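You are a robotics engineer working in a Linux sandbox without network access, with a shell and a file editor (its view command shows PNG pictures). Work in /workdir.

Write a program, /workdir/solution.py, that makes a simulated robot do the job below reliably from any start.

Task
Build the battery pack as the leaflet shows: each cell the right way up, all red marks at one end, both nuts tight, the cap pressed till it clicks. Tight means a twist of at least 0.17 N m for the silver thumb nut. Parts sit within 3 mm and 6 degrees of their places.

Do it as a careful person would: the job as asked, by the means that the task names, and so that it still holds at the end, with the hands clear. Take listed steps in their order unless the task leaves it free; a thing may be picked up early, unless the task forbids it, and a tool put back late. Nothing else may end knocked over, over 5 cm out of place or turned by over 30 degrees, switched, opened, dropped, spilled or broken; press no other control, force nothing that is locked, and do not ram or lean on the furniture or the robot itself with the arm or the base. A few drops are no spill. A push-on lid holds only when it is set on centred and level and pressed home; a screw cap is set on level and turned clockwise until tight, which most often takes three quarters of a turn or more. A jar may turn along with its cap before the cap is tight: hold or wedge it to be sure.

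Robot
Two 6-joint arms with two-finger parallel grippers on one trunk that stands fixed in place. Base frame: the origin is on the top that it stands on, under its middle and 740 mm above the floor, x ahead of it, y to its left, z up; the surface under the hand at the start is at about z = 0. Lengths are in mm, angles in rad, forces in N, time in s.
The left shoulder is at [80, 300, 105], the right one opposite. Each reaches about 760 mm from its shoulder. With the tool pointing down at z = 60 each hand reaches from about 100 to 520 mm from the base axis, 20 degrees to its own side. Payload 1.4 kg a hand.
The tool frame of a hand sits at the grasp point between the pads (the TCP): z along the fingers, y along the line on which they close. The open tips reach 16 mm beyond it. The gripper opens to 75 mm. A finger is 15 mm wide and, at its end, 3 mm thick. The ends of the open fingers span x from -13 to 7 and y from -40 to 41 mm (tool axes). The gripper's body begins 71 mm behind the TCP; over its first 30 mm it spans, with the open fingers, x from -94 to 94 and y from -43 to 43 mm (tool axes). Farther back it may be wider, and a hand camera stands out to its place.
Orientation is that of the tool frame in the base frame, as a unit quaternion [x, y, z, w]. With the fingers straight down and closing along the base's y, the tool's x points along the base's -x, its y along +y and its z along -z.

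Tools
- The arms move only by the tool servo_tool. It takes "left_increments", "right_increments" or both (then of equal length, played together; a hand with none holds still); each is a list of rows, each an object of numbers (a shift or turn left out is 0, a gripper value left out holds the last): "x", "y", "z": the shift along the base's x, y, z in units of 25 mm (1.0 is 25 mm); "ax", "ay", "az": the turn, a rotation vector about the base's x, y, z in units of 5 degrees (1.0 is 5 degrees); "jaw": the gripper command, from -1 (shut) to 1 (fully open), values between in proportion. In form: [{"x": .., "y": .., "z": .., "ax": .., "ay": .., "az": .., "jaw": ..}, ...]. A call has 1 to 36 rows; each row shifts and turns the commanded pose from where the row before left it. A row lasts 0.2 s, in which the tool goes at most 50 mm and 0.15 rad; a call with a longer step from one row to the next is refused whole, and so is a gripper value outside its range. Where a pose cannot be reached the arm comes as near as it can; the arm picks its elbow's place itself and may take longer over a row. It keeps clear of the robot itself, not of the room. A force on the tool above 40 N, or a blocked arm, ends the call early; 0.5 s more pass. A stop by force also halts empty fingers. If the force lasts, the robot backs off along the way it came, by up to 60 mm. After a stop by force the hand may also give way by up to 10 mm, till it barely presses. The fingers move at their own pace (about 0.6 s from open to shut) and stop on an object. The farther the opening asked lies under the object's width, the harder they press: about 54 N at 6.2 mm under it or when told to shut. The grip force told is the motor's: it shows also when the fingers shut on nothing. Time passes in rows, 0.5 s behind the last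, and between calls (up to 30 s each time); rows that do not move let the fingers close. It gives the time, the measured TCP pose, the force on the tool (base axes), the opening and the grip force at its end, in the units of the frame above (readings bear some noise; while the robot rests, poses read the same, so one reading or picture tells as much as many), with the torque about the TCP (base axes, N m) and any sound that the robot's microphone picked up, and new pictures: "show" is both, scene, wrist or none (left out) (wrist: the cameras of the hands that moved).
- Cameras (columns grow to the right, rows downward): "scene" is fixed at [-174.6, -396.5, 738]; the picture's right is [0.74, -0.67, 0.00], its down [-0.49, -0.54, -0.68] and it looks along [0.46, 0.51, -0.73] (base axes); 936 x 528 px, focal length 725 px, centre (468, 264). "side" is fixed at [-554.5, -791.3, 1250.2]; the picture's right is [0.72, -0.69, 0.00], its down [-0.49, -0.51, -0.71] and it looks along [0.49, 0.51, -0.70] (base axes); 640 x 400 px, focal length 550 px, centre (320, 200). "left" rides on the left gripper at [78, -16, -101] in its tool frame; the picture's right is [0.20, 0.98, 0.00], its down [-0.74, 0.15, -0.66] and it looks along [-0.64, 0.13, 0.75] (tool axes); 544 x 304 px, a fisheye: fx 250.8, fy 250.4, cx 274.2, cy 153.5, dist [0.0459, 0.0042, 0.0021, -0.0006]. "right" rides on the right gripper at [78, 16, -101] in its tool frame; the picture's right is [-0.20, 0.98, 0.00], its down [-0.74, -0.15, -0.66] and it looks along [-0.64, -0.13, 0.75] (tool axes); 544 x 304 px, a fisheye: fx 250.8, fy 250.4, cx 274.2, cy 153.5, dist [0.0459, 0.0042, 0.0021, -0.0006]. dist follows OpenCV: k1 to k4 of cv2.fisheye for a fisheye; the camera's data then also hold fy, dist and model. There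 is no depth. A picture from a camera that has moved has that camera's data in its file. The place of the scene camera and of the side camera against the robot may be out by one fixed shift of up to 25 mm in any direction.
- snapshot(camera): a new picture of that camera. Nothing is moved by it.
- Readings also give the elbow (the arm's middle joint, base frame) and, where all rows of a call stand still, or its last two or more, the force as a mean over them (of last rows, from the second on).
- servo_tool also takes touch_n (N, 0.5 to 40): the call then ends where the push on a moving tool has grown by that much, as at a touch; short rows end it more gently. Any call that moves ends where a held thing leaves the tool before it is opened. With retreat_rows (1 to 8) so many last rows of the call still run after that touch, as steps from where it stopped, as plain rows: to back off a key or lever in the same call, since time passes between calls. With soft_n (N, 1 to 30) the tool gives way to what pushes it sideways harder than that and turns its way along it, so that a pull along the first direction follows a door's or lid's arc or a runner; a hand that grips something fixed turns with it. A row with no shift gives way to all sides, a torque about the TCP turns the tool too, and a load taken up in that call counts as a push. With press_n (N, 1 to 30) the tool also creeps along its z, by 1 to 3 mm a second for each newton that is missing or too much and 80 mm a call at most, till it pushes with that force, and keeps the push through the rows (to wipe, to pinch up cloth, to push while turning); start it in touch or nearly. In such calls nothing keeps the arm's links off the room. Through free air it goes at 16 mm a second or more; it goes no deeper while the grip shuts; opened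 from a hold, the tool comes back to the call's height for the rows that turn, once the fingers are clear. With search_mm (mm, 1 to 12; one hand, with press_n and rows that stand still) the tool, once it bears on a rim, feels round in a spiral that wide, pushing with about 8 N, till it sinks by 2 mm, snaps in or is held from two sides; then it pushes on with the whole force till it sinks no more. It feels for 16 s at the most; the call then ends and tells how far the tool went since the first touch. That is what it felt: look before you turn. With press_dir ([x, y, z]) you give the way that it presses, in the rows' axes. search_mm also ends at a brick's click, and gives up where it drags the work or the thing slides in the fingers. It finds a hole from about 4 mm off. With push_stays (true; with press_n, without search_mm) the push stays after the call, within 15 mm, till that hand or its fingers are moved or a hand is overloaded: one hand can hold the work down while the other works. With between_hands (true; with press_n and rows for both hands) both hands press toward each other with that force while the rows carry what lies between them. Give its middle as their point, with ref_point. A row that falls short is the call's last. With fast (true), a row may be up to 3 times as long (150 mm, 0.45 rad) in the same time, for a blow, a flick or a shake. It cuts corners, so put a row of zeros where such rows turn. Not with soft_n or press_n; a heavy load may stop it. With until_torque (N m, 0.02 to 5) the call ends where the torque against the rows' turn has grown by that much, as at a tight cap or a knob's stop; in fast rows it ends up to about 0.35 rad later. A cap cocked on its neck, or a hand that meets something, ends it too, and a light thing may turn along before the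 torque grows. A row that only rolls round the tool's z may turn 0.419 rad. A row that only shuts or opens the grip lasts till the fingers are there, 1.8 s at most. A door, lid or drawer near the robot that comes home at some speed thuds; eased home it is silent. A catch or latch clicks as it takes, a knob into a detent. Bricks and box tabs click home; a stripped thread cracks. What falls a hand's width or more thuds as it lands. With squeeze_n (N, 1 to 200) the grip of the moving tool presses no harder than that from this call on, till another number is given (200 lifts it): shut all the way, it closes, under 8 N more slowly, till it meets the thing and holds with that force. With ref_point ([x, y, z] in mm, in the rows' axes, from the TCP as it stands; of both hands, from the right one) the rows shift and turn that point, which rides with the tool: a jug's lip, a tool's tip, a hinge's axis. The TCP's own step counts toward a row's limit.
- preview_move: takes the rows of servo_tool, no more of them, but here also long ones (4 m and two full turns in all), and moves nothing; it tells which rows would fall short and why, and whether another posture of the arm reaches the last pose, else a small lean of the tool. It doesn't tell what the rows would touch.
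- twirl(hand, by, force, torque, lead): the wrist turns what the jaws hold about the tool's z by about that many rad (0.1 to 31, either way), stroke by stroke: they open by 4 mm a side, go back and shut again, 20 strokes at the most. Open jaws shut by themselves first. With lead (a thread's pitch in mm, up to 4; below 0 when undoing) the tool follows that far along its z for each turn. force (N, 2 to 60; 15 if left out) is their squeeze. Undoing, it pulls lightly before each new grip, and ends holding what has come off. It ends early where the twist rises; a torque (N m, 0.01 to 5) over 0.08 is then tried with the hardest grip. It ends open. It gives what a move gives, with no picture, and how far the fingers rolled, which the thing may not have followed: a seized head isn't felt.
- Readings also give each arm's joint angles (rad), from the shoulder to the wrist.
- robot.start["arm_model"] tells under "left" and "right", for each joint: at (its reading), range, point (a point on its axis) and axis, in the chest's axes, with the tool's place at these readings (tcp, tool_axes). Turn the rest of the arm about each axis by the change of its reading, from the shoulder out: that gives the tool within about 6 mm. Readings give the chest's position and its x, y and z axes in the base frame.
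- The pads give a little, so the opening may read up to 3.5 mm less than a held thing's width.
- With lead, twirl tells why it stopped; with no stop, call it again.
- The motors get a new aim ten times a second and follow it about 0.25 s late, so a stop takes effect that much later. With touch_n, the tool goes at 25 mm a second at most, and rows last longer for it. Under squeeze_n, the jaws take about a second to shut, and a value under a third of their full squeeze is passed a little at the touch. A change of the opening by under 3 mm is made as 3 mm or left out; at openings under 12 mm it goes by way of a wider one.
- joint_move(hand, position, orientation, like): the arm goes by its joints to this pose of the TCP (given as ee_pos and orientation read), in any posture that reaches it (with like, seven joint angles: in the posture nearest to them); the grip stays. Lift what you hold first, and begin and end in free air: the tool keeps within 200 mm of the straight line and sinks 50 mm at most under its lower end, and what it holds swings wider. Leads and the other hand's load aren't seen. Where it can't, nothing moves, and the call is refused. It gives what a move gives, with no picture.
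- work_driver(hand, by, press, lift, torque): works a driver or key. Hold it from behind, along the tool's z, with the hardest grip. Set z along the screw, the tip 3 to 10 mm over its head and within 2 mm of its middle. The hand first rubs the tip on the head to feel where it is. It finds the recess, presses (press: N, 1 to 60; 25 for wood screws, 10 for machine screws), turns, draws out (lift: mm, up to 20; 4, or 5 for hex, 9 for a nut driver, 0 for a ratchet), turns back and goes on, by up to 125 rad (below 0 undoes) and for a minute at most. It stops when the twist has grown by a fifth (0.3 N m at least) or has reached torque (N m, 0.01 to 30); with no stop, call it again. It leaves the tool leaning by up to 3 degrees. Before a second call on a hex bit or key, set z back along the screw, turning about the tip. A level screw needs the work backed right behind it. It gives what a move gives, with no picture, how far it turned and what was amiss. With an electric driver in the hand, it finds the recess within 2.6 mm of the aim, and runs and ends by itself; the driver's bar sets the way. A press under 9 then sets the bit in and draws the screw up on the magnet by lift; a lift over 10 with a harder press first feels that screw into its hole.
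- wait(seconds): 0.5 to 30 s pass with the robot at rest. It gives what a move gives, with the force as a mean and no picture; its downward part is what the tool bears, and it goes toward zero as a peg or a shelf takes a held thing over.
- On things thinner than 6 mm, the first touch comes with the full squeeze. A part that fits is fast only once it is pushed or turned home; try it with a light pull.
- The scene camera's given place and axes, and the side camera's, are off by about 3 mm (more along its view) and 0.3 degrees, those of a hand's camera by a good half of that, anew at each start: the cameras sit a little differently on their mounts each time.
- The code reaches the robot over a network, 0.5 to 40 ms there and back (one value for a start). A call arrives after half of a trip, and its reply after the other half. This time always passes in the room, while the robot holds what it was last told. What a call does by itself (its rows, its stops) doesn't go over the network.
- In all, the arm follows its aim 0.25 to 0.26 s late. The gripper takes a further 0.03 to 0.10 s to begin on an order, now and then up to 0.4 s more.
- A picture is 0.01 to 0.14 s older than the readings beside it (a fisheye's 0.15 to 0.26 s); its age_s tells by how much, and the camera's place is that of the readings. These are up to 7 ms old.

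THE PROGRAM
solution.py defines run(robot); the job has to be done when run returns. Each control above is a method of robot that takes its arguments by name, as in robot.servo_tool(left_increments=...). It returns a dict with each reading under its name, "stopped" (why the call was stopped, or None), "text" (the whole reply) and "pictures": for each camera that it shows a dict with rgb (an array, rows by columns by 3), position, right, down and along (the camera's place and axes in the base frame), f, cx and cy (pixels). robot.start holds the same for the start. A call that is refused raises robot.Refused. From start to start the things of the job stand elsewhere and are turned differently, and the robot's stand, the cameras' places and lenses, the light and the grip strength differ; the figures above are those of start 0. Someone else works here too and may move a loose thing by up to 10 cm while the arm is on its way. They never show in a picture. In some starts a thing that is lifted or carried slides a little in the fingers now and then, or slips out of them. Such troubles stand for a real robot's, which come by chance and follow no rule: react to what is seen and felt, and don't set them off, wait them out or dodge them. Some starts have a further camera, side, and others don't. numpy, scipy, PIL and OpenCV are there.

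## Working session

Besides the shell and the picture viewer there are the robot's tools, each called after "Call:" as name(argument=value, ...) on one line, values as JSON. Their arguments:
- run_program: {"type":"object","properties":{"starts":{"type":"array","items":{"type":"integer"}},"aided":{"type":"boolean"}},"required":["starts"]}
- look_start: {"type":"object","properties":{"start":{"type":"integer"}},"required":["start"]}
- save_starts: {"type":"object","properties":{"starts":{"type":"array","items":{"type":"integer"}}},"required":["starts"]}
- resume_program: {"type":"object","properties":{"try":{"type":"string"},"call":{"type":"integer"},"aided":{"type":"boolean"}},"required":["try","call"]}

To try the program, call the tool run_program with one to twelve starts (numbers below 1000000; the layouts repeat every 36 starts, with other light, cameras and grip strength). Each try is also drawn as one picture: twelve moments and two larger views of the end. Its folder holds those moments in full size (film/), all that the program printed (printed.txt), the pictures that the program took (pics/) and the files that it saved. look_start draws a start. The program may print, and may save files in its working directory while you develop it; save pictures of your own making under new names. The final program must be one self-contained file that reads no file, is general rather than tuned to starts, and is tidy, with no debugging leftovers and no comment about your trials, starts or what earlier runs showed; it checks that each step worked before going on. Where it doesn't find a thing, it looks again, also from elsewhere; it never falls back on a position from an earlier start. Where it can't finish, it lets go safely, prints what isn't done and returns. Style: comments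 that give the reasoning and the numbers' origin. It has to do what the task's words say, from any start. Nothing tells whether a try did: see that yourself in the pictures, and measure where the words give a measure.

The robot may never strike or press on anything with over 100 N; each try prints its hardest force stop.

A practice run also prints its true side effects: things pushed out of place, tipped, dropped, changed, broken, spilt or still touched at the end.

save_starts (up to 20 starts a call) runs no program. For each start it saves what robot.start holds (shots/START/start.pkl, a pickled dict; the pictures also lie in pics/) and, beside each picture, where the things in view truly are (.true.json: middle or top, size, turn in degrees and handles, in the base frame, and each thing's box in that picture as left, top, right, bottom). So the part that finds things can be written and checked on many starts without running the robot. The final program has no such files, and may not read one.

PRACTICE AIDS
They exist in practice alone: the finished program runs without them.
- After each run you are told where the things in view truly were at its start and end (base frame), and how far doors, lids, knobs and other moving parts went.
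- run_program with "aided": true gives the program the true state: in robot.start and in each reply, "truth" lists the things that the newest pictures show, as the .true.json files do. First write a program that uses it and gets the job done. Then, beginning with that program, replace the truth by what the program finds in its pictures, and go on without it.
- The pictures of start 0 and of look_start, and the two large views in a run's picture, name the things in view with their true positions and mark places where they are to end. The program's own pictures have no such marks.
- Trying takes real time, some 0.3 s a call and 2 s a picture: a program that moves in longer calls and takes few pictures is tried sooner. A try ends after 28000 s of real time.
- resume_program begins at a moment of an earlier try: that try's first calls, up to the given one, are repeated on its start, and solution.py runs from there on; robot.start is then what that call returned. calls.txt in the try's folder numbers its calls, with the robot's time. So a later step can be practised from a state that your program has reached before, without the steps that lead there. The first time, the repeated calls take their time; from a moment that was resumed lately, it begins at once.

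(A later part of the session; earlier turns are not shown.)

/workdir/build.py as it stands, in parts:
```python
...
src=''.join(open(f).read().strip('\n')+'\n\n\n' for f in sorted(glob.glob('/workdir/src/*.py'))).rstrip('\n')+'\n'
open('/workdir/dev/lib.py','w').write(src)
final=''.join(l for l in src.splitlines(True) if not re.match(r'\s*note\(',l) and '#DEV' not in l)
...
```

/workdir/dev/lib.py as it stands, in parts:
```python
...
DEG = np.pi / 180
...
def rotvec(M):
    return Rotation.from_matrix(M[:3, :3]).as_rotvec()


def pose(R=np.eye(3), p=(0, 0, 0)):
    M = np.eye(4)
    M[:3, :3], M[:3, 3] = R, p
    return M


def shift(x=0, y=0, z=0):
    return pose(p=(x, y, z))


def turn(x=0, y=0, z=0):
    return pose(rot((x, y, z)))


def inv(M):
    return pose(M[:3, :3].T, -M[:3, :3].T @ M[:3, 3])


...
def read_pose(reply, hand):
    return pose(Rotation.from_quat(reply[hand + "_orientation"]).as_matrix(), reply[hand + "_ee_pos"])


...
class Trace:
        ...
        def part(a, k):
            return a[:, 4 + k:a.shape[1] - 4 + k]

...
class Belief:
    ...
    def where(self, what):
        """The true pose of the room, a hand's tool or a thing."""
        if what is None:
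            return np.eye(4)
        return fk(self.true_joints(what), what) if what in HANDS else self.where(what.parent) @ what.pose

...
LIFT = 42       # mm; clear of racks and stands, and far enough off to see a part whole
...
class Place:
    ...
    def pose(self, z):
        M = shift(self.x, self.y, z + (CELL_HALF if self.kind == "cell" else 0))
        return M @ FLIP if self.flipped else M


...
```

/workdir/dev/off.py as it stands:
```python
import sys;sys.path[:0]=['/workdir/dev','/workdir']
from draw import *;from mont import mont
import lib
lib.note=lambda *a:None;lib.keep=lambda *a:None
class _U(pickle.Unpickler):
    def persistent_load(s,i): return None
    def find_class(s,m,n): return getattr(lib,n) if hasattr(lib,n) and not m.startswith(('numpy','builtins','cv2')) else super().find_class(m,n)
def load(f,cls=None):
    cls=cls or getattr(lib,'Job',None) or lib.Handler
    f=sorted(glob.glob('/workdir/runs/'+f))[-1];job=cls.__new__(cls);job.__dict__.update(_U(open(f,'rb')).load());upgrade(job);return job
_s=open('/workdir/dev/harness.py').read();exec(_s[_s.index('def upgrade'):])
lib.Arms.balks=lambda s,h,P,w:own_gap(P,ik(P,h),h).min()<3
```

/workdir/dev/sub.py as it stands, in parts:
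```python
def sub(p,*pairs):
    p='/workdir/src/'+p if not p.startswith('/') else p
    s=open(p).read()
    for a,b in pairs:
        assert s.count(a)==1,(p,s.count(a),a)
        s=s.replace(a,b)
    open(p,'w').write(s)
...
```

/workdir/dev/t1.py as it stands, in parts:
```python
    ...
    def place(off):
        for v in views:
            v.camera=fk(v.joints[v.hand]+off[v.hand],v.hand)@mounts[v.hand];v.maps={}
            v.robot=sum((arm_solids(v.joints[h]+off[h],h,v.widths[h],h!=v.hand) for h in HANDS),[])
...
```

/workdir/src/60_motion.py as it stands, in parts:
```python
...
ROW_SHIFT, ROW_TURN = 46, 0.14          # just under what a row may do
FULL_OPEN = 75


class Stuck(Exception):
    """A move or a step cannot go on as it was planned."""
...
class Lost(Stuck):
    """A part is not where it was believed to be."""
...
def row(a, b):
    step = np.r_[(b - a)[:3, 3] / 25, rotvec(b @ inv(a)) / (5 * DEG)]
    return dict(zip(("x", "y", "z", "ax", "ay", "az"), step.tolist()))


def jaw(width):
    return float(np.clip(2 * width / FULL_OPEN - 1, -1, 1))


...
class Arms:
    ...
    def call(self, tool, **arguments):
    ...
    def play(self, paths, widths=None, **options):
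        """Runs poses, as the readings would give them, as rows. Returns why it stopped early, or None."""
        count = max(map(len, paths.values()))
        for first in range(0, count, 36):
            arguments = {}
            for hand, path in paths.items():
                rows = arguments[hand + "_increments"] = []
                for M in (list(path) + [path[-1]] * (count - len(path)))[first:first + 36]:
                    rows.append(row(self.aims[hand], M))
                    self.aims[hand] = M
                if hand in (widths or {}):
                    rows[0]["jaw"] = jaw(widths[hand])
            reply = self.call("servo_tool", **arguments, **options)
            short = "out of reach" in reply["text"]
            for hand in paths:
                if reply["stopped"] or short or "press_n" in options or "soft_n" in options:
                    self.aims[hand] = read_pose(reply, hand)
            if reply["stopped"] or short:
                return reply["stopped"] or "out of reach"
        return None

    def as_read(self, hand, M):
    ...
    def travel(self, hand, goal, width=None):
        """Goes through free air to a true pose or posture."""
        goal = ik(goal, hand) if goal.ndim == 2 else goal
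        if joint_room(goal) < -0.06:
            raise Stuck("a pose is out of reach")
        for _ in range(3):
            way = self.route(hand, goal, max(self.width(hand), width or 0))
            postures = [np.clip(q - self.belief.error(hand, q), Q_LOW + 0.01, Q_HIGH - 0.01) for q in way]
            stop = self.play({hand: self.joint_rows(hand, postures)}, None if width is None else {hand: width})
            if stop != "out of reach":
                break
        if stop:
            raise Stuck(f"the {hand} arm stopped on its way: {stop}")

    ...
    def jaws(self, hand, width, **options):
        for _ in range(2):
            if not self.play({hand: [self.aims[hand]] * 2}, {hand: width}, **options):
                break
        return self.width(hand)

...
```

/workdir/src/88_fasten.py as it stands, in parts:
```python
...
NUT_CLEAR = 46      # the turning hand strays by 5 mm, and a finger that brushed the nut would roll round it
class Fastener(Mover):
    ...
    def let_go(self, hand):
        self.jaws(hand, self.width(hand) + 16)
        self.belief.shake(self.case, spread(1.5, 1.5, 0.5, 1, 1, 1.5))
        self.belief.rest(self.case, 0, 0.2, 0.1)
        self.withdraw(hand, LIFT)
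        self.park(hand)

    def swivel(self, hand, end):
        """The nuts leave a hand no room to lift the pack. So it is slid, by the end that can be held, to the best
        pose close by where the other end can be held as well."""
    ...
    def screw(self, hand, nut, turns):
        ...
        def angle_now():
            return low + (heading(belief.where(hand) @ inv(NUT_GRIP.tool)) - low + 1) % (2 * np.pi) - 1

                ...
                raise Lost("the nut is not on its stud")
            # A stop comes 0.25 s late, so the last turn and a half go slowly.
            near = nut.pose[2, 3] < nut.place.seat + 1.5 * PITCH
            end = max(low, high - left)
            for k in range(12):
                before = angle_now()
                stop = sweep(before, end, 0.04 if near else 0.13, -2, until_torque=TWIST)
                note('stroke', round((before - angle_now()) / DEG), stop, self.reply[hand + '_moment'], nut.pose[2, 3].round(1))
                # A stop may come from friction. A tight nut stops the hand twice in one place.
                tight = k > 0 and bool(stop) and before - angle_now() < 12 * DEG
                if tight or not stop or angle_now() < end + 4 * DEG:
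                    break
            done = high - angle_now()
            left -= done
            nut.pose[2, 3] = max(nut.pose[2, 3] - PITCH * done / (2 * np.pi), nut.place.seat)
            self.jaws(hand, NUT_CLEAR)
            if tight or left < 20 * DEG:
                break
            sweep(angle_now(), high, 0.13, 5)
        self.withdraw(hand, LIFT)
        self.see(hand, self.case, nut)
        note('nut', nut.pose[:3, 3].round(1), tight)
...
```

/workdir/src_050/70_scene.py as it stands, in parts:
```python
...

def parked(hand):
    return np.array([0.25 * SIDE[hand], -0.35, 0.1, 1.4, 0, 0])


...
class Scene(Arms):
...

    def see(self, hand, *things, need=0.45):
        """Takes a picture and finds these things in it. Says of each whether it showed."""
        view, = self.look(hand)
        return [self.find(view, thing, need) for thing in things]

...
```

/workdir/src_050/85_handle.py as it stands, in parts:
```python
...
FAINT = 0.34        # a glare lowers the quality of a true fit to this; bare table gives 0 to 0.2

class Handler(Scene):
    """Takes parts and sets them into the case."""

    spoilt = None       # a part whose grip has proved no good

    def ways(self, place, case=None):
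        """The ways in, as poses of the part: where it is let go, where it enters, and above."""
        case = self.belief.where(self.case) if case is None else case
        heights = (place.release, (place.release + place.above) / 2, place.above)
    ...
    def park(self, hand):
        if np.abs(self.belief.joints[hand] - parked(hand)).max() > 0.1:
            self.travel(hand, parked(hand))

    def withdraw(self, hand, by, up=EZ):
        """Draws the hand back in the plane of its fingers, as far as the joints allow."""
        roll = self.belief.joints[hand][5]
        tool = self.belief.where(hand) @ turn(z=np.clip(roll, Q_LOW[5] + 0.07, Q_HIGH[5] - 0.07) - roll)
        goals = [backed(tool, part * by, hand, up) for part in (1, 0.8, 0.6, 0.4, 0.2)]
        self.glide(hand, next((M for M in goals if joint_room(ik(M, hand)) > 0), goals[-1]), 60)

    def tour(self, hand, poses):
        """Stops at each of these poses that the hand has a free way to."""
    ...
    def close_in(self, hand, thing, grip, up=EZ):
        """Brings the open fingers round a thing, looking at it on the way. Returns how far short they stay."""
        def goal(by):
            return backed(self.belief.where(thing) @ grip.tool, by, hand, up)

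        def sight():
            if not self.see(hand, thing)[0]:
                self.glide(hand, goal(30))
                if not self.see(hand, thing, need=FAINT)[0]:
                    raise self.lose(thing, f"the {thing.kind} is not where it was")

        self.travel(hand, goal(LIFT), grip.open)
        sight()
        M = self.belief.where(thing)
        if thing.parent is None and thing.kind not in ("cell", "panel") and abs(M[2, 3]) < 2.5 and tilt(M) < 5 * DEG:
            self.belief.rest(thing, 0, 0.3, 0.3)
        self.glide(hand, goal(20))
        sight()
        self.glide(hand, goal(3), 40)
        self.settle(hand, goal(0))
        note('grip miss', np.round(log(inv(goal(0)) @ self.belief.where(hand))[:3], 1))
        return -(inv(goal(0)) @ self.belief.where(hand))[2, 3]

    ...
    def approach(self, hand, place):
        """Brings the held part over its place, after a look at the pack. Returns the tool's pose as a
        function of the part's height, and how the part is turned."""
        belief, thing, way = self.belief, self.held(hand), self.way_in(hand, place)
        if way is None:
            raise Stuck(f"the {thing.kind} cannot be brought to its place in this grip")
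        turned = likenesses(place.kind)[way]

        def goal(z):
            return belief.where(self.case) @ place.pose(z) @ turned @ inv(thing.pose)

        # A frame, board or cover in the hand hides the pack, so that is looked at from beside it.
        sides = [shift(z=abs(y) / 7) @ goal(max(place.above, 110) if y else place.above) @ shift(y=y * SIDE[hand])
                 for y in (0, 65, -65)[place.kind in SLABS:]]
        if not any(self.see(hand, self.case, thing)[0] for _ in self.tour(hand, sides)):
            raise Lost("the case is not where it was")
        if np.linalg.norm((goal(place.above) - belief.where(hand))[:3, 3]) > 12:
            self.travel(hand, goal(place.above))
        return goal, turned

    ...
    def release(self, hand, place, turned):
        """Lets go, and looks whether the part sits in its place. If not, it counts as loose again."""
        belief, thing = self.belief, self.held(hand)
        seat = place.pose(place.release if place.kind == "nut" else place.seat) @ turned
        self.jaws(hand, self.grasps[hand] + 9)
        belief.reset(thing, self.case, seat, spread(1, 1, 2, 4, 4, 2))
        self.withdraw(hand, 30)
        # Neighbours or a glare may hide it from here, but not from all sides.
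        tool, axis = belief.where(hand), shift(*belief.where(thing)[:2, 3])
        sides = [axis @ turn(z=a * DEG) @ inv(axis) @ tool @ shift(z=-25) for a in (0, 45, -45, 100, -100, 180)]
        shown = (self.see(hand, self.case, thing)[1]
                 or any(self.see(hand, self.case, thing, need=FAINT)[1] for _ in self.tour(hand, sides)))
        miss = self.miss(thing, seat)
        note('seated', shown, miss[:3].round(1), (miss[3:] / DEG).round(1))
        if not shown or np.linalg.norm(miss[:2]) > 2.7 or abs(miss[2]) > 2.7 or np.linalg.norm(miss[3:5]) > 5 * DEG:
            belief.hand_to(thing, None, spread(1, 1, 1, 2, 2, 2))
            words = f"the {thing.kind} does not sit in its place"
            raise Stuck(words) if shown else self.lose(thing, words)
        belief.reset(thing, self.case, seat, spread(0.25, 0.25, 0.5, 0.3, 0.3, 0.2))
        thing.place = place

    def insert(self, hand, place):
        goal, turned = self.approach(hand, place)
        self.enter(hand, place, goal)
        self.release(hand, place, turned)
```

View /workdir/runs/054_start157/pics/600_right.png

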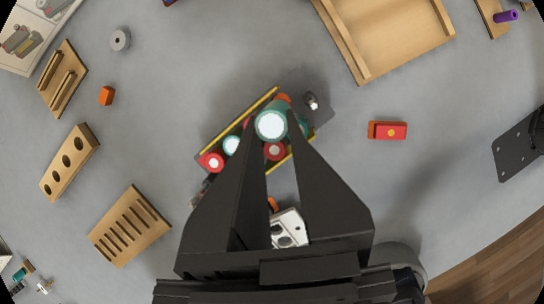

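```bash
cd /workdir; grep -n -A10 "approach><genexpr>>see" runs/054_start157/trace.txt | grep -E "case q|approach" | cut -c1-140 | tail -32; grep -n "def strain" -A22 src/80_plan.py; grep -n "^PLACES" -B22 -A16 src/*.py | cut -c1-170; cat dev/xswivel.py | head -40
```

```text
252:157 t216.9 attempt>fit>insert>approach><genexpr>>see>look n1 {'show': 'wrist'} l[228.0, 63.0, 147.2] F[0, 0, 0] w16.7  
253-   # fit36 l case q0.64 n156 ok d[0.2, -0.1, -0.1] [-0.1, -0.1, -0.1] sd[1.4, 1.2, 1.2]
257-   # fit38 l case q0.69 n144 ok d[-0.4, -0.0, -0.4] [-0.2, 0.0, -0.0] sd[1.1, 0.8, 1.0]
292:180 t247.5 attempt>fit>insert>approach><genexpr>>see>look n1 {'show': 'wrist'} l[251.0, 64.3, 146.0] F[0, 2, -2] w16.9  
293-   # fit45 l case q0.74 n184 ok d[0.0, 0.0, -0.5] [-0.0, 0.1, -0.0] sd[1.4, 1.4, 1.1]
297-   # fit47 l case q0.65 n198 ok d[-0.5, -0.3, -0.3] [-0.1, 0.1, 0.0] sd[1.0, 0.9, 0.9]
358:222 t305.6 attempt>fit>insert>approach><genexpr>>see>look n1 {'show': 'wrist'} r[233.4, 55.6, 146.4] F[0, 0, -2] w16.9  
359-   # fit58 r case q0.69 n71 ok d[0.9, -0.4, 0.0] [-0.1, -0.1, -0.0] sd[2.0, 1.7, 1.7]
365-   # fit60 r case q0.72 n97 ok d[1.0, 0.3, 0.7] [-0.3, 0.3, -0.0] sd[1.2, 1.0, 1.3]
438:274 t376.3 attempt>fit>insert>approach><genexpr>>see>look n1 {'show': 'wrist'} r[250.3, 60.4, 148.7] F[-1, 0, 0] w16.9  
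439-   # fit73 r case q0.82 n126 ok d[-0.3, -0.5, -0.6] [0.0, 0.1, -0.1] sd[1.5, 1.5, 1.4]
445-   # fit75 r case q0.67 n148 ok d[-0.6, -0.3, 0.1] [-0.0, 0.2, -0.1] sd[1.1, 1.0, 1.1]
481:300 t406.9 attempt>fit>insert>approach><genexpr>>see>look n1 {'show': 'wrist'} l[233.1, 15.2, 146.9] F[0, 0, 1] w16.7  
482-   # fit82 l case q0.48 n84 ok d[0.2, -0.1, 0.1] [0.0, -0.1, -0.0] sd[1.3, 1.2, 1.1]
486-   # fit84 l case q0.58 n87 ok d[-0.3, 0.1, 0.0] [0.0, -0.1, 0.1] sd[1.1, 0.8, 1.0]
529:331 t441.1 attempt>fit>insert>approach><genexpr>>see>look n1 {'show': 'wrist'} l[261.3, 23.5, 145.9] F[-1, 1, -1] w16.9  
530-   # fit91 l case q0.52 n42 ok d[0.3, -0.3, 0.3] [-0.0, -0.1, -0.1] sd[1.3, 1.3, 1.1]
605:373 t509.9 attempt>fit>insert>approach><genexpr>>see>look n1 {'show': 'wrist'} r[240.4, 9.6, 145.3] F[0, -1, 0] w16.9  
606-   # fit114 r case q0.67 n105 ok d[-0.3, -0.4, -0.4] [-0.3, -0.0, -0.1] sd[1.4, 1.3, 1.2]
610-   # fit116 r case q0.66 n109 ok d[0.3, 0.4, 0.2] [-0.2, 0.1, -0.1] sd[1.1, 0.9, 1.1]
664:408 t598.1 attempt>fit>insert>approach><genexpr>>see>look n1 {'show': 'wrist'} r[254.4, 18.9, 144.9] F[0, -1, -1] w16.7  
665-   # fit127 r case q0.38 n63 BAD d[-0.1, -0.6, -0.2] [-0.1, -0.1, 0.0] sd[1.4, 1.2, 1.3]
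712:436 t682.9 attempt>fit>insert>approach><genexpr>>see>look n1 {'show': 'wrist'} r[253.8, 18.1, 143.6] F[-1, -2, 0] w16.7  
713-   # fit136 r case q0.35 n63 BAD d[0.4, 0.1, 0.1] [0.0, -0.0, -0.1] sd[1.4, 1.2, 1.3]
760:464 t770.3 attempt>fit>insert>approach><genexpr>>see>look n1 {'show': 'wrist'} r[254.3, 18.6, 143.4] F[0, -2, 0] w16.7  
761-   # fit145 r case q0.47 n38 BAD d[0.2, 0.5, 0.1] [1.6, 0.4, -0.5] sd[1.4, 1.2, 1.3]
808:492 t855.0 attempt>fit>insert>approach><genexpr>>see>look n1 {'show': 'wrist'} r[254.2, 17.9, 143.0] F[0, -1, -1] w16.7  
809-   # fit154 r case q0.47 n37 BAD d[-0.3, 0.7, 0.2] [2.0, 0.2, -0.5] sd[1.4, 1.2, 1.3]
856:520 t939.7 attempt>fit>insert>approach><genexpr>>see>look n1 {'show': 'wrist'} r[253.8, 17.8, 141.6] F[0, -1, -1] w16.7  
857-   # fit163 r case q0.34 n61 BAD d[-0.2, -0.1, 0.2] [0.0, 0.0, -0.1] sd[1.4, 1.2, 1.3]
904:548 t1023.4 attempt>fit>insert>approach><genexpr>>see>look n1 {'show': 'wrist'} r[253.8, 16.7, 141.8] F[1, 0, 0] w16.7  
905-   # fit172 r case q0.38 n62 BAD d[0.3, 0.1, 0.3] [0.0, 0.0, -0.1] sd[1.4, 1.2, 1.3]
113:def strain(poses, hand):
114-    """A cost for tool poses near the joints' stops or the arm's own body; infinite beyond them."""
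115-    q = ik(poses, hand)
116-    room, own = joint_room(q), own_gap(poses, q, hand)
117-    return np.where((room > 0.05) & (own > -20), 2 * ramp(room, 0.25, 0.05) ** 2 + 4 * ramp(own, 30, -20) ** 2, np.inf)
118-
119-
120-def site_cost(poses):
121-    """A hand can roll all round while pointing down only 140 to 370 mm from its base. So the pack is best
122-    built between the arms, with one end toward each, and out of the way of the mast."""
123-    centre, axis = poses[..., :2, 3], poses[..., :2, 0] * np.sign(poses[..., 1:2, 0])
124-    cost = 6 * ramp(np.abs(poses[..., 0, 0]), 0.3, 0.9) + 8 * ramp(centre[..., 0], 230, 150)
125-    for hand in HANDS:
126-        to = centre - arm_base(hand)[:2]
127-        stud = np.linalg.norm(to + SIDE[hand] * STUDS[1] * axis, axis=-1)
128-        cost += 6 * (ramp(stud, 335, 400) + ramp(stud, 210, 140) + 2 * ramp(np.linalg.norm(to, axis=-1), 385, 520))
129-        # Each hand has to hold its end, well clear of its own base even if the pack comes to stand 4 degrees askew.
130-        mine = np.where(poses[..., 1:2, :1] * SIDE[hand] > 0, HOLDS[1][0].tool, HOLDS[-1][0].tool)
131-        holds = np.array([poses @ turn(z=a * DEG) @ mine for a in (0, 4, -4)])
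132-        cost += 1.5 * np.minimum(strain(holds[0], hand), 9)
133-        cost += 5 * ramp(own_gap(holds, ik(holds, hand), hand).min(0), 32, 5)
134-    return cost
135-
src/80_plan.py-82-
src/80_plan.py-83-
src/80_plan.py-84-def likenesses(kind):
src/80_plan.py-85-    """The turns about its z after which a part is the same."""
src/80_plan.py-86-    return [turn(z=a * DEG) for a in {"cell": ROUND, "nut": ROUND, "case": (0,), "board": (0,), "cover": (0,)}
src/80_plan.py-87-            .get(kind, ACROSS)]
src/80_plan.py-88-
src/80_plan.py-89-
src/80_plan.py-90-class Place:
src/80_plan.py-91-    """Where a part belongs in the case. Heights are those of its underside, over the table."""
src/80_plan.py-92-
src/80_plan.py-93-    def __init__(self, kind, x, y, seat, entry, above, flipped=False, release=None):
src/80_plan.py-94-        self.kind, self.x, self.y, self.flipped = kind, x, y, flipped
src/80_plan.py-95-        self.seat, self.entry, self.above = seat, entry, above
src/80_plan.py-96-        self.release = seat if release is None else release
src/80_plan.py-97-
src/80_plan.py-98-    def pose(self, z):
src/80_plan.py-99-        M = shift(self.x, self.y, z + (CELL_HALF if self.kind == "cell" else 0))
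src/80_plan.py-100-        return M @ FLIP if self.flipped else M
src/80_plan.py-101-
src/80_plan.py-102-
src/80_plan.py-103-# The leaflet's steps 2 to 10, in order. Rows of cells count from the case's red end.
src/80_plan.py:104:PLACES = ([Place("panel", 0, y, 12, CASE_TOP, 66) for y in (SLOT_Y, -SLOT_Y)]
src/80_plan.py-105-          + [Place("cell", x, y, 4.5, CASE_TOP, 74, flipped=x in (-12, 36), release=21) for x, y in CELL_HOLES]
src/80_plan.py-106-          + [Place("frame", 0, 0, 63, STUD_TOP, 110)]
src/80_plan.py-107-          + [Place(colour + " plate", x, 0, 69.3, 73, 90) for colour, x in (("red", -36), ("blue", 0), ("black", 36))]
src/80_plan.py-108-          + [Place("board", 0, 0, 81.2, STUD_TOP, 110), Place("cover", 0, 0, 84.5, STUD_TOP, 110)]
src/80_plan.py-109-          + [Place("nut", x, 0, 93, STUD_TOP, 110, release=99) for x in STUDS]
src/80_plan.py-110-          + [Place("cap", PLUG_X, 0, 93, 102, 110)])
src/80_plan.py-111-
src/80_plan.py-112-
src/80_plan.py-113-def strain(poses, hand):
src/80_plan.py-114-    """A cost for tool poses near the joints' stops or the arm's own body; infinite beyond them."""
src/80_plan.py-115-    q = ik(poses, hand)
src/80_plan.py-116-    room, own = joint_room(q), own_gap(poses, q, hand)
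src/80_plan.py-117-    return np.where((room > 0.05) & (own > -20), 2 * ramp(room, 0.25, 0.05) ** 2 + 4 * ramp(own, 30, -20) ** 2, np.inf)
src/80_plan.py-118-
src/80_plan.py-119-
src/80_plan.py-120-def site_cost(poses):
_run=run
def run(robot):
    job,res=begin(robot,Job);JOB[0]=job
    def show(w):
        M=job.belief.where(job.case);print(w,job.reply['t'],M[:3,3],round(heading(M)/DEG,1),round(float(site_cost(M)),1))
    show('before');job.failures=1
    _g=job.glide
    def g(hand,goal,*a,**k):
        note('goal',goal[:3,3],round(heading(goal)/DEG,1));r=_g(hand,goal,*a,**k);W=job.belief.where(hand);note('got',W[:3,3],round(heading(W)/DEG,1));return r
    job.glide=g
    job.swivel('left',1);show('after');del job.glide
    steps=job.steps()
    for s in steps[job.step:]:
        note('STEP',s[0]);job.attempt(*s[1:]);show(s[0])
    job.attempt(job.finish)
```

```bash
cd /workdir && for d in runs/050_* runs/054_* runs/049_*; do n=$(grep -c "stroke.*out of reach" $d/trace.txt 2>/dev/null); [ "$n" != "0" ] && echo $d $n; done; grep -h -B1 -A1 "stroke.*out of reach" runs/054_start150/trace.txt | cut -c1-230 | head -20; grep -n "FAINT\|CLEAR\b\|PLAIN" src/*.py | cut -c1-120; grep -h -o "out of reach.*" runs/054_start39/calls.txt | head -3
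```

```text
runs/054_start150 6
runs/054_start39 30
runs/054_start42 2
1559 t1226.6 attempt>run_down>screw>sweep n34 {'until_torque': 0.3} l[162.9, 59.2, 120.2] F[2, -3, 3] w23.4 q[1.16, 0.1, 0.0, 1.73, 1.28, 1.56, 0.03] a[-0.09, -2.16, -1.83, -0.0, -0.02, -2.17]  left hand out of reach, approached a
   # stroke 116 out of reach [0.17, 0.1, 0.08] 98.9
1560 t1227.3 attempt>run_down>screw>sweep n18 {'until_torque': 0.3} l[162.9, 59.3, 120.2] F[0, -1, 3] w23.4 q[1.15, 0.1, 0.0, 1.73, 1.28, 1.56, 0.03] a[-0.3, -2.22, -1.73, -0.0, -0.02, -2.17]  left hand out of reach, approached as
   # stroke 0 out of reach [0.07, 0.09, 0.05] 98.9
1561 t1228.5 attempt>run_down>screw>jaws n2  l[162.9, 59.2, 119.8] F[1, 0, 1] w45.4 q[1.16, 0.1, 0.0, 1.73, 1.28, 1.56, 0.02] a[-0.08, -0.04, 0.4, -0.0, 0.0, 0.01]  
--
1570 t1244.7 attempt>run_down>screw>sweep n34 {'until_torque': 0.3} l[163.3, 58.6, 119.9] F[0, 1, 3] w22.0 q[1.14, 0.1, 0.0, 1.73, 1.28, 1.57, 0.15] a[-0.19, -1.45, -1.38, -0.01, -0.01, -2.31]  left hand out of reach, approached a
   # stroke 108 out of reach [-0.19, 0.11, 0.01] 98.7
1571 t1245.5 attempt>run_down>screw>sweep n19 {'until_torque': 0.3} l[163.2, 58.6, 119.9] F[0, 2, 2] w22.0 q[1.14, 0.1, 0.0, 1.73, 1.28, 1.57, 0.15] a[-0.05, -1.62, -1.38, -0.01, -0.01, -2.31]  left hand out of reach, approached a
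   # stroke 0 out of reach [-0.12, 0.1, 0.02] 98.7
1572 t1246.6 attempt>run_down>screw>jaws n2  l[163.6, 58.4, 117.7] F[0, 0, 1] w46.1 q[1.14, 0.11, 0.0, 1.73, 1.28, 1.57, 0.15] a[-0.33, 0.24, 2.21, -0.01, 0.01, 0.0]  
--
1581 t1262.5 attempt>run_down>screw>sweep n34 {'until_torque': 0.3} l[162.3, 59.4, 119.5] F[1, 1, 5] w23.8 q[1.14, 0.1, 0.0, 1.74, 1.28, 1.57, 0.2] a[-1.09, -2.26, -1.41, -0.01, 0.0, -2.36]  left hand out of reach, approached as f
   # stroke 105 out of reach [-0.1, 0.19, 0.06] 98.4
1582 t1263.2 attempt>run_down>screw>sweep n20 {'until_torque': 0.3} l[162.3, 59.4, 119.5] F[0, 2, 3] w23.8 q[1.14, 0.1, 0.0, 1.74, 1.28, 1.57, 0.2] a[-1.08, -2.35, -1.3, -0.01, 0.0, -2.36]  left hand out of reach, approached as fa
   # stroke 0 out of reach [-0.09, 0.16, 0.06] 98.4
1583 t1264.3 attempt>run_down>screw>jaws n2  l[163.0, 59.8, 118.2] F[0, 2, 1] w45.7 q[1.14, 0.1, 0.0, 1.74, 1.27, 1.58, 0.2] a[-0.06, 0.81, 1.3, -0.0, 0.0, 0.0]  
src/85_handle.py:4:FAINT = 0.34        # a glare lowers the quality of a true fit to this; bare table gives 0 to 0.2
src/85_handle.py:48:                if not self.see(hand, thing, need=FAINT)[0]:
src/85_handle.py:245:                 or any(self.see(hand, self.case, thing, need=FAINT)[1] for _ in self.tour(hand, si
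src/88_fasten.py:6:NUT_CLEAR = 46      # the turning hand strays by 5 mm, and a finger that brushed the nut would roll r
src/88_fasten.py:71:        free = [joint_room(q) > 0.1 and room.clearance(q, NUT_CLEAR) > 8 for q in postures]
src/88_fasten.py:78:        self.travel(hand, tool(high, 25), NUT_CLEAR)
src/88_fasten.py:100:            self.jaws(hand, NUT_CLEAR)
```

```bash
cd /workdir && cp -r src src_054 && cat > /tmp/e1.py <<'EOF'
import sys; sys.path.insert(0,'/workdir/dev')
from sub import sub
sub('88_fasten.py',
("""                # A stop may come from friction. A tight nut stops the hand twice in one place.
                tight = k > 0 and bool(stop) and before - angle_now() < 12 * DEG
                if tight or not stop or angle_now() < end + 4 * DEG:
                    break
""","""                # A stop may come from friction. A tight nut stops the hand twice in one place.
                twisted = stop not in (None, SHORT)
                tight = k > 0 and twisted and before - angle_now() < 12 * DEG
                if tight or not twisted or angle_now() < end + 4 * DEG:
                    break
"""),
("""            self.jaws(hand, NUT_CLEAR)
            if tight or left < 20 * DEG:
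""","""            if stop == SHORT:       # the robot keeps the hand off its own body, so the strokes have to be shorter
                low = angle_now() + 4 * DEG
            self.jaws(hand, NUT_CLEAR)
            if tight or min(left, high - low) < 20 * DEG:
"""),
("""        self.withdraw(hand, LIFT)
        self.park(hand)

    def swivel""","""        self.withdraw(hand, LIFT)
        self.see(hand, self.case)       # it may have turned a little, and the next hand has only 8 mm a side
        self.park(hand)

    def swivel"""))
sub('60_motion.py',
("FULL_OPEN = 75\n","FULL_OPEN = 75\nSHORT = \"out of reach\"                  # the reply's words for a row that fell short\n"),
("""            arguments = {}
            for hand, path in paths.items():
                rows = arguments[hand + "_increments"] = []
                for M in (list(path) + [path[-1]] * (count - len(path)))[first:first + 36]:
                    rows.append(row(self.aims[hand], M))
                    self.aims[hand] = M
                if hand in (widths or {}):
                    rows[0]["jaw"] = jaw(widths[hand])
            reply = self.call("servo_tool", **arguments, **options)
            short = "out of reach" in reply["text"]
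            for hand in paths:
                if reply["stopped"] or short or "press_n" in options or "soft_n" in options:
                    self.aims[hand] = read_pose(reply, hand)
            if reply["stopped"] or short:
                return reply["stopped"] or "out of reach"
        return None
""","""            arguments, ends = {}, {}
            for hand, path in paths.items():
                poses = (list(path) + [path[-1]] * (count - len(path)))[first:first + 36]
                rows = arguments[hand + "_increments"] = [row(a, b) for a, b in zip([self.aims[hand]] + poses, poses)]
                ends[hand] = poses[-1]
                if hand in (widths or {}):
                    rows[0]["jaw"] = jaw(widths[hand])
            reply = self.call("servo_tool", **arguments, **options)
            if reply["stopped"] or SHORT in reply["text"]:
                self.aims.update({hand: read_pose(reply, hand) for hand in paths})
                return reply["stopped"] or SHORT
            self.aims.update(ends)
        return None
"""),
("""            if stop != "out of reach":""","""            if stop != SHORT:"""))
sub('70_scene.py',
("""            if stop != "out of reach":""","""            if stop != SHORT:"""),
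("def parked(hand):","PLAIN = 0.45        # the least quality of a fit that counts as a sighting\nFAINT = 0.34        # a glare lowers the quality of a true fit to this; bare table gives 0 to 0.2\n\n\ndef parked(hand):"),
("need=0.45):","need=PLAIN):"))
sub('85_handle.py',
("FAINT = 0.34        # a glare lowers the quality of a true fit to this; bare table gives 0 to 0.2\n",""),
("""        self.travel(hand, goal(LIFT), grip.open)
        sight()
""","""        self.travel(hand, goal(LIFT), grip.open)
        sight()
        if (read_pose(self.reply, hand) - self.aims[hand])[2, 3] > 15:      # a free hand hangs below its aim
            raise Stuck(f"the hand came down on something at the {thing.kind}")
"""),
("""        if not any(self.see(hand, self.case, thing)[0] for _ in self.tour(hand, sides)):
            raise Lost("the case is not where it was")
        if np.linalg.norm((goal(place.above) - belief.where(hand))[:3, 3]) > 12:
""","""        sides += swung(goal(place.above), goal(place.above) @ thing.pose, (45, -45, 100, -100))
        need = FAINT if self.failures else PLAIN
        if not any(self.see(hand, self.case, thing, need=need)[0] for _ in self.tour(hand, sides)):
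            raise Lost("the case is not where it was")
        way_off = inv(belief.where(hand)) @ goal(place.above)
        if np.linalg.norm(way_off[:3, 3]) > 12 or np.linalg.norm(rotvec(way_off)) > 20 * DEG:
"""),
("""        tool, axis = belief.where(hand), shift(*belief.where(thing)[:2, 3])
        sides = [axis @ turn(z=a * DEG) @ inv(axis) @ tool @ shift(z=-25) for a in (0, 45, -45, 100, -100, 180)]
""","""        sides = swung(belief.where(hand) @ shift(z=-25), belief.where(thing), (0, 45, -45, 100, -100, 180))
"""),
("class Handler(Scene):",'''def swung(tool, part, degrees):
    """A tool pose, turned by each of these angles about the upright through a part's pose."""
    axis = shift(*part[:2, 3])
    return [axis @ turn(z=a * DEG) @ inv(axis) @ tool for a in degrees]


class Handler(Scene):'''))
EOF
./py /tmp/e1.py && grep -n "press_n\|soft_n" src/*.py; grep -n "aims" src/*.py dev/harness.py dev/dry.py | cut -c1-160; python3 build.py && ./py dev/dead.py; sed -n 1,40p dev/dry.py; grep -h -A3 -B3 "stroke.*out of reach" runs/054_start42/trace.txt | cut -c1-170
```

```text
src/60_motion.py:107:        self.aims = {hand: read_pose(robot.start, hand) for hand in HANDS}      # where the rows have left off
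src/60_motion.py:131:                self.aims = {h: read_pose(self.reply, h) for h in HANDS}
src/60_motion.py:141:        path = [self.aims[hand]] + [fk(q, hand) for q in [*np.linspace(self.belief.joints[hand], goals[0], 9), *goals]]
src/60_motion.py:155:                rows = arguments[hand + "_increments"] = [row(a, b) for a, b in zip([self.aims[hand]] + poses, poses)]
src/60_motion.py:161:                self.aims.update({hand: read_pose(reply, hand) for hand in paths})
src/60_motion.py:163:            self.aims.update(ends)
src/60_motion.py:174:        knots = np.array([ik(self.aims[hand], hand)] + list(postures))
src/60_motion.py:247:        start = self.aims[hand]
src/60_motion.py:267:            step = self.aims[hand] @ exp(0.7 * log(inv(now) @ goal))
src/60_motion.py:274:            if not self.play({hand: [self.aims[hand]] * 2}, {hand: width}, **options):
src/60_motion.py:279:        self.play({hand: [self.aims[hand]] for hand in hands}, show="wrist")
src/85_handle.py:58:        if (read_pose(self.reply, hand) - self.aims[hand])[2, 3] > 15:      # a free hand hangs below its aim
src/85_handle.py:159:        self.play({hand: self.line(hand, shift(z=-above() - 2) @ self.aims[hand], 25)})
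src/87_table.py:78:                if np.linalg.norm(lag) < 2 or self.play({hand: self.line(hand, shift(*lag) @ self.aims[hand], 25)}):
src/88_fasten.py:143:            stop = self.play({hand: self.line(hand, shift(z=-2.5) @ self.aims[hand], 10)})
dev/harness.py:24:            s.f.write(f"{s.n} t{r.get('t')} {who} n{len(k.get(hs[0]+'_increments',[]))} { {a:b for a,b in k.items() if 'incr' not in a} or ''}
dev/dry.py:18:                r['t']+=(len(rows)*.2+.5)/sum(x+'_increments' in k for x in HANDS);j[h]=ik(s.aims[h],h)
dev/dry.py:34:    j.belief.joints={h:parked(h) for h in HANDS};j.aims={h:fk(parked(h),h) for h in HANDS};return j
2657 lines
never read ['__call__', '_']
grade {'h'}
long []
"""planning dry run with a perfect arm: dry.py START|RUNDIR [v]"""
import sys;sys.path[:0]=['/workdir/dev','/workdir']
from off import *
import t3,off,os
np.set_printoptions(precision=2,suppress=True,linewidth=170)
V='v' in sys.argv
log_=[]
def note(*a):
    if V or a[0] in('site','relocate','set down','FAILED') or a[0]=='plan' and a[3]>(14 if a[1]=='cell' else 4): log_.append(' '.join(map(str,a)))
lib.note=note
class Dry(lib.Job):
    def call(s,tool,**k):
        r=s.reply=dict(s.reply);r['stopped']=None;r['text']='';r['heard']='snap'
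        j=dict(s.belief.joints)
        for h in HANDS:
            rows=k.get(h+'_increments')
            if rows:
                r['t']+=(len(rows)*.2+.5)/sum(x+'_increments' in k for x in HANDS);j[h]=ik(s.aims[h],h)
                if 'jaw' in rows[0]: r[h+'_gripper_width']=(rows[0]['jaw']+1)*37.5 or s.want
        s.belief.joints=j;return r
    want=0
    def see(s,hand,*t,**k): return [True]*len(t)
    def shut(s,hand,thing,grip): s.want=grip.width;super().shut(hand,thing,grip)
    def hold(s,hand,end): s.want=58;super().hold(hand,end)
    def screw(s,hand,nut,turns):
        s.want=23;super().screw(hand,nut,.3);nut.pose[2,3]=93;return True
    def lower(s,hand,place,z,slack=1.8): super().lower(hand,place,z,slack);return slack>0
    def survey(s): log_.append('SURVEY');s.raised={t:c for t,c in s.raised.items() if s.belief.where(t)[2,3]>1 and t.parent is None}
def state(a):
    if not a.isdigit(): return off.load(a+'/keep/*_s1.pkl',Dry)
    lg=pickle.load(open(sorted(glob.glob(f'/workdir/runs/00[79]_start{a}/log.pkl')+glob.glob(f'/workdir/runs/010_start{a}/log.pkl'))[0],'rb'))
    class R: start=lg[0][1]
    j=Dry(R);j.belief,views=t3.load(int(a));j.look_round=lambda:views;j.reply=dict(lg[-1][1]);lib.Scene.survey(j);del j.look_round
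    j.belief.joints={h:parked(h) for h in HANDS};j.aims={h:fk(parked(h),h) for h in HANDS};return j
for a in sys.argv[1:]:
    if a=='v': continue
    f=f'/workdir/cache/{a}.pkl';os.makedirs('/workdir/cache',exist_ok=True)
    if a.isdigit() and os.path.exists(f): j=Dry.__new__(Dry);j.__dict__.update(pickle.load(open(f,'rb')))
    else:
        j=state(a);j.robot=None;j.reply.pop('pictures',0);pickle.dump(j.__dict__,open(f,'wb')) if a.isdigit() else 0
1668 t1429.5 attempt>run_down>screw>glide n1  l[161.3, 51.9, 116.8] F[1, -5, 2] w46.2 q[1.03, -0.1, 0.0, 1.96, 1.27, 1.57, 1.92] a[0.75, -0.5, 0.15, -0.0, 0.0, 0.01]  
1669 t1431.0 attempt>run_down>screw>jaws n2  l[160.2, 52.2, 116.0] F[-1, 1, 0] w23.5 q[1.03, -0.1, 0.0, 1.96, 1.27, 1.57, 1.92] a[1.19, 0.56, 0.93, -0.0, -0.0, 0.01]  
1670 t1435.1 attempt>run_down>screw>sweep n34 {'until_torque': 0.3} l[161.7, 56.3, 115.0] F[0, 1, 1] w23.3 q[1.17, 0.12, 0.0, 1.74, 1.27, 1.57, 0.04] a[-2.17, -4.31, -0.1
   # stroke 116 out of reach [-0.01, 0.07, 0.02] 95.0
1671 t1436.0 attempt>run_down>screw>sweep n18 {'until_torque': 0.3} l[161.8, 56.3, 115.0] F[0, 1, 1] w23.3 q[1.17, 0.12, 0.0, 1.74, 1.27, 1.57, 0.03] a[-2.07, -4.32, -0.1
   # stroke 1 out of reach [0.01, 0.07, 0.03] 95.0
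1672 t1437.2 attempt>run_down>screw>jaws n2  l[162.3, 55.5, 114.7] F[1, 0, 0] w46.2 q[1.17, 0.12, 0.0, 1.74, 1.26, 1.57, 0.03] a[-0.93, 0.12, 0.32, 0.0, -0.01, 0.0]  
1673 t1438.5 attempt>run_down>screw>withdraw>glide n4  l[162.8, 53.1, 154.9] F[2, -4, 2] w46.2 q[1.17, 0.11, 0.0, 1.58, 1.4, 1.57, 0.02] a[-2.76, -0.59, 2.02, -0.0, -0.0,
1674 t1439.2 attempt>run_down>screw>see>look n1 {'show': 'wrist'} l[162.9, 53.2, 154.9] F[1, -2, -1] w46.2 q[1.17, 0.11, 0.0, 1.58, 1.4, 1.57, 0.02] a[-2.71, -0.45, 2.02,
```

```bash
cd /workdir && grep -n -E "STEP (19|2)[0-9]? |# nut|# stroke.*(reach|torque)|FAILED" runs/054_start42/trace.txt runs/054_start150/trace.txt | cut -c1-150; sed -n 15,30p dev/harness.py | cut -c1-420; sed -n 40,70p dev/dry.py; ls cache | tr '\n' ' '
```

```text
runs/054_start42/trace.txt:121:   # STEP 2 put in the panel at x 0, y 25.4 of the case
runs/054_start42/trace.txt:2043:   # STEP 19 run the first nut down
runs/054_start42/trace.txt:2125:   # nut [-59.9   0.1  94.3] False
runs/054_start42/trace.txt:2130:   # STEP 20 put in the nut at x 60, y 0 of the case
runs/054_start42/trace.txt:2177:   # STEP 21 tighten the second nut
runs/054_start42/trace.txt:2239:   # stroke 116 out of reach [-0.01, 0.07, 0.02] 95.0
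runs/054_start42/trace.txt:2241:   # stroke 1 out of reach [0.01, 0.07, 0.03] 95.0
runs/054_start42/trace.txt:2247:   # nut [60.  -0.1 94.7] True
runs/054_start42/trace.txt:2252:   # STEP 22 tighten the first nut
runs/054_start42/trace.txt:2299:   # stroke 130 stopped in row 25 (right hand): the torque grew by the amount asked; the commanded pose is now the mea
runs/054_start42/trace.txt:2301:   # stroke 0 stopped in row 3 (right hand): the torque grew by the amount asked; the commanded pose is now the measur
runs/054_start42/trace.txt:2307:   # nut [-59.9   0.1  92.9] True
runs/054_start42/trace.txt:2312:   # STEP 23 put in the cap at x -12, y 0 of the case
runs/054_start150/trace.txt:122:   # STEP 2 put in the panel at x 0, y 25.4 of the case
runs/054_start150/trace.txt:1886:   # STEP 19 run the first nut down
runs/054_start150/trace.txt:1965:   # nut [-60.    0.1  94.3] False
runs/054_start150/trace.txt:1970:   # STEP 20 put in the nut at x 60, y 0 of the case
runs/054_start150/trace.txt:2025:   # STEP 21 tighten the second nut
runs/054_start150/trace.txt:2047:   # stroke 116 out of reach [0.17, 0.1, 0.08] 98.9
runs/054_start150/trace.txt:2049:   # stroke 0 out of reach [0.07, 0.09, 0.05] 98.9
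runs/054_start150/trace.txt:2055:   # nut [60.  -0.1 98.7] True
runs/054_start150/trace.txt:2066:   # stroke 108 out of reach [-0.19, 0.11, 0.01] 98.7
runs/054_start150/trace.txt:2068:   # stroke 0 out of reach [-0.12, 0.1, 0.02] 98.7
runs/054_start150/trace.txt:2074:   # nut [59.9 -0.  98.4] True
runs/054_start150/trace.txt:2085:   # stroke 105 out of reach [-0.1, 0.19, 0.06] 98.4
runs/054_start150/trace.txt:2087:   # stroke 0 out of reach [-0.09, 0.16, 0.06] 98.4
runs/054_start150/trace.txt:2093:   # nut [59.9  0.  98.1] True
runs/054_start150/trace.txt:2098:   # FAILED the nut does not go down
runs/054_start150/trace.txt:2193:   # stroke 21 stopped in row 11 (left hand): the torque grew by the amount asked; the commanded pose is now the meas
runs/054_start150/trace.txt:2195:   # stroke 3 stopped in row 3 (left hand): the torque grew by the amount asked; the commanded pose is now the measur
runs/054_start150/trace.txt:2201:   # nut [59.9 -0.1 93. ] True
runs/054_start150/trace.txt:2206:   # STEP 22 tighten the first nut
runs/054_start150/trace.txt:2244:   # stroke 225 stopped in row 31 (right hand): the torque grew by the amount asked; the commanded pose is now the me
runs/054_start150/trace.txt:2246:   # stroke 0 stopped in row 3 (right hand): the torque grew by the amount asked; the commanded pose is now the measu
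runs/054_start150/trace.txt:2252:   # nut [-60.1  -0.   93.1] True
runs/054_start150/trace.txt:2257:   # STEP 23 put in the cap at x -12, y 0 of the case
    def __init__(s,robot,n=0): s._r=robot;s.start=robot.start;s.Refused=robot.Refused;s.n=n;s.f=open('trace.txt','w')
    def __getattr__(s,name):
        def f(**k):
            r=getattr(s._r,name)(**k);s.n+=1
            if (r.get('t') or 0)>CAP: raise Over
            if name=='preview_move': s.f.write(f"{s.n} preview {r['text'][:150]}\n");return r
            extra=[l for l in r['text'].split('\n') if l.split(':')[0].split('_')[0] not in('t','left','right','chest position','chest axes') and 'joints allow' not in l and 'picture' not in l]
            hs=[h for h in HANDS if h+'_increments' in k or k.get('hand')==h]
            who='>'.join(fr.name for fr in traceback.extract_stack()[:-1] if fr.name not in('run','call','play','<module>') and 'solution' in fr.filename)
            s.f.write(f"{s.n} t{r.get('t')} {who} n{len(k.get(hs[0]+'_increments',[]))} { {a:b for a,b in k.items() if 'incr' not in a} or ''} "+' '.join(f"{h[0]}{np.round(r[h+'_ee_pos'],1).tolist()} F{np.round(r[h+'_contact_force']).astype(int).tolist()} w{r[h+'_gripper_width']}"+(f" q{np.round(r[h+'_joint angles'],2).tolist()} a{np.round(log(inv(JOB[0].aims[h])@read_pose(r,h)),2).tolist()}" if 'screw' in who and JO
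            return r
        return f
TAP=[None];JOB=[None]
def note(*a):
    t=' '.join(str(x) for x in a);TAP[0].f.write('   # '+t+'\n');TAP[0].f.flush()
_observe=Belief.observe
        j=state(a);j.robot=None;j.reply.pop('pictures',0);pickle.dump(j.__dict__,open(f,'wb')) if a.isdigit() else 0
    t=time.time();log_.clear();lib.print=lambda *a,**k:None;lib.TRIES=2
    M=j.belief.where(j.case);miss=[k for k,n in COUNTS.items() if sum(t.kind==k for t in j.belief.things)<n]
    for i,(w,*d) in enumerate(j.steps()[1:],1):
        n=len(log_)
        try: j.attempt(*d)
        except (Stuck,StopIteration) as e: log_.append(f"GAVE UP {w}")
        log_[n:]=[f'{i}:'+x for x in log_[n:]]
    print('==',a,'case',M[:2,3].round(),round(heading(M)/DEG),'missing',miss,'cpu',round(time.time()-t),'sim',round(j.reply['t']));print(*log_,sep='\n' if V else '; ',flush=True)
selfcol.pkl 
```

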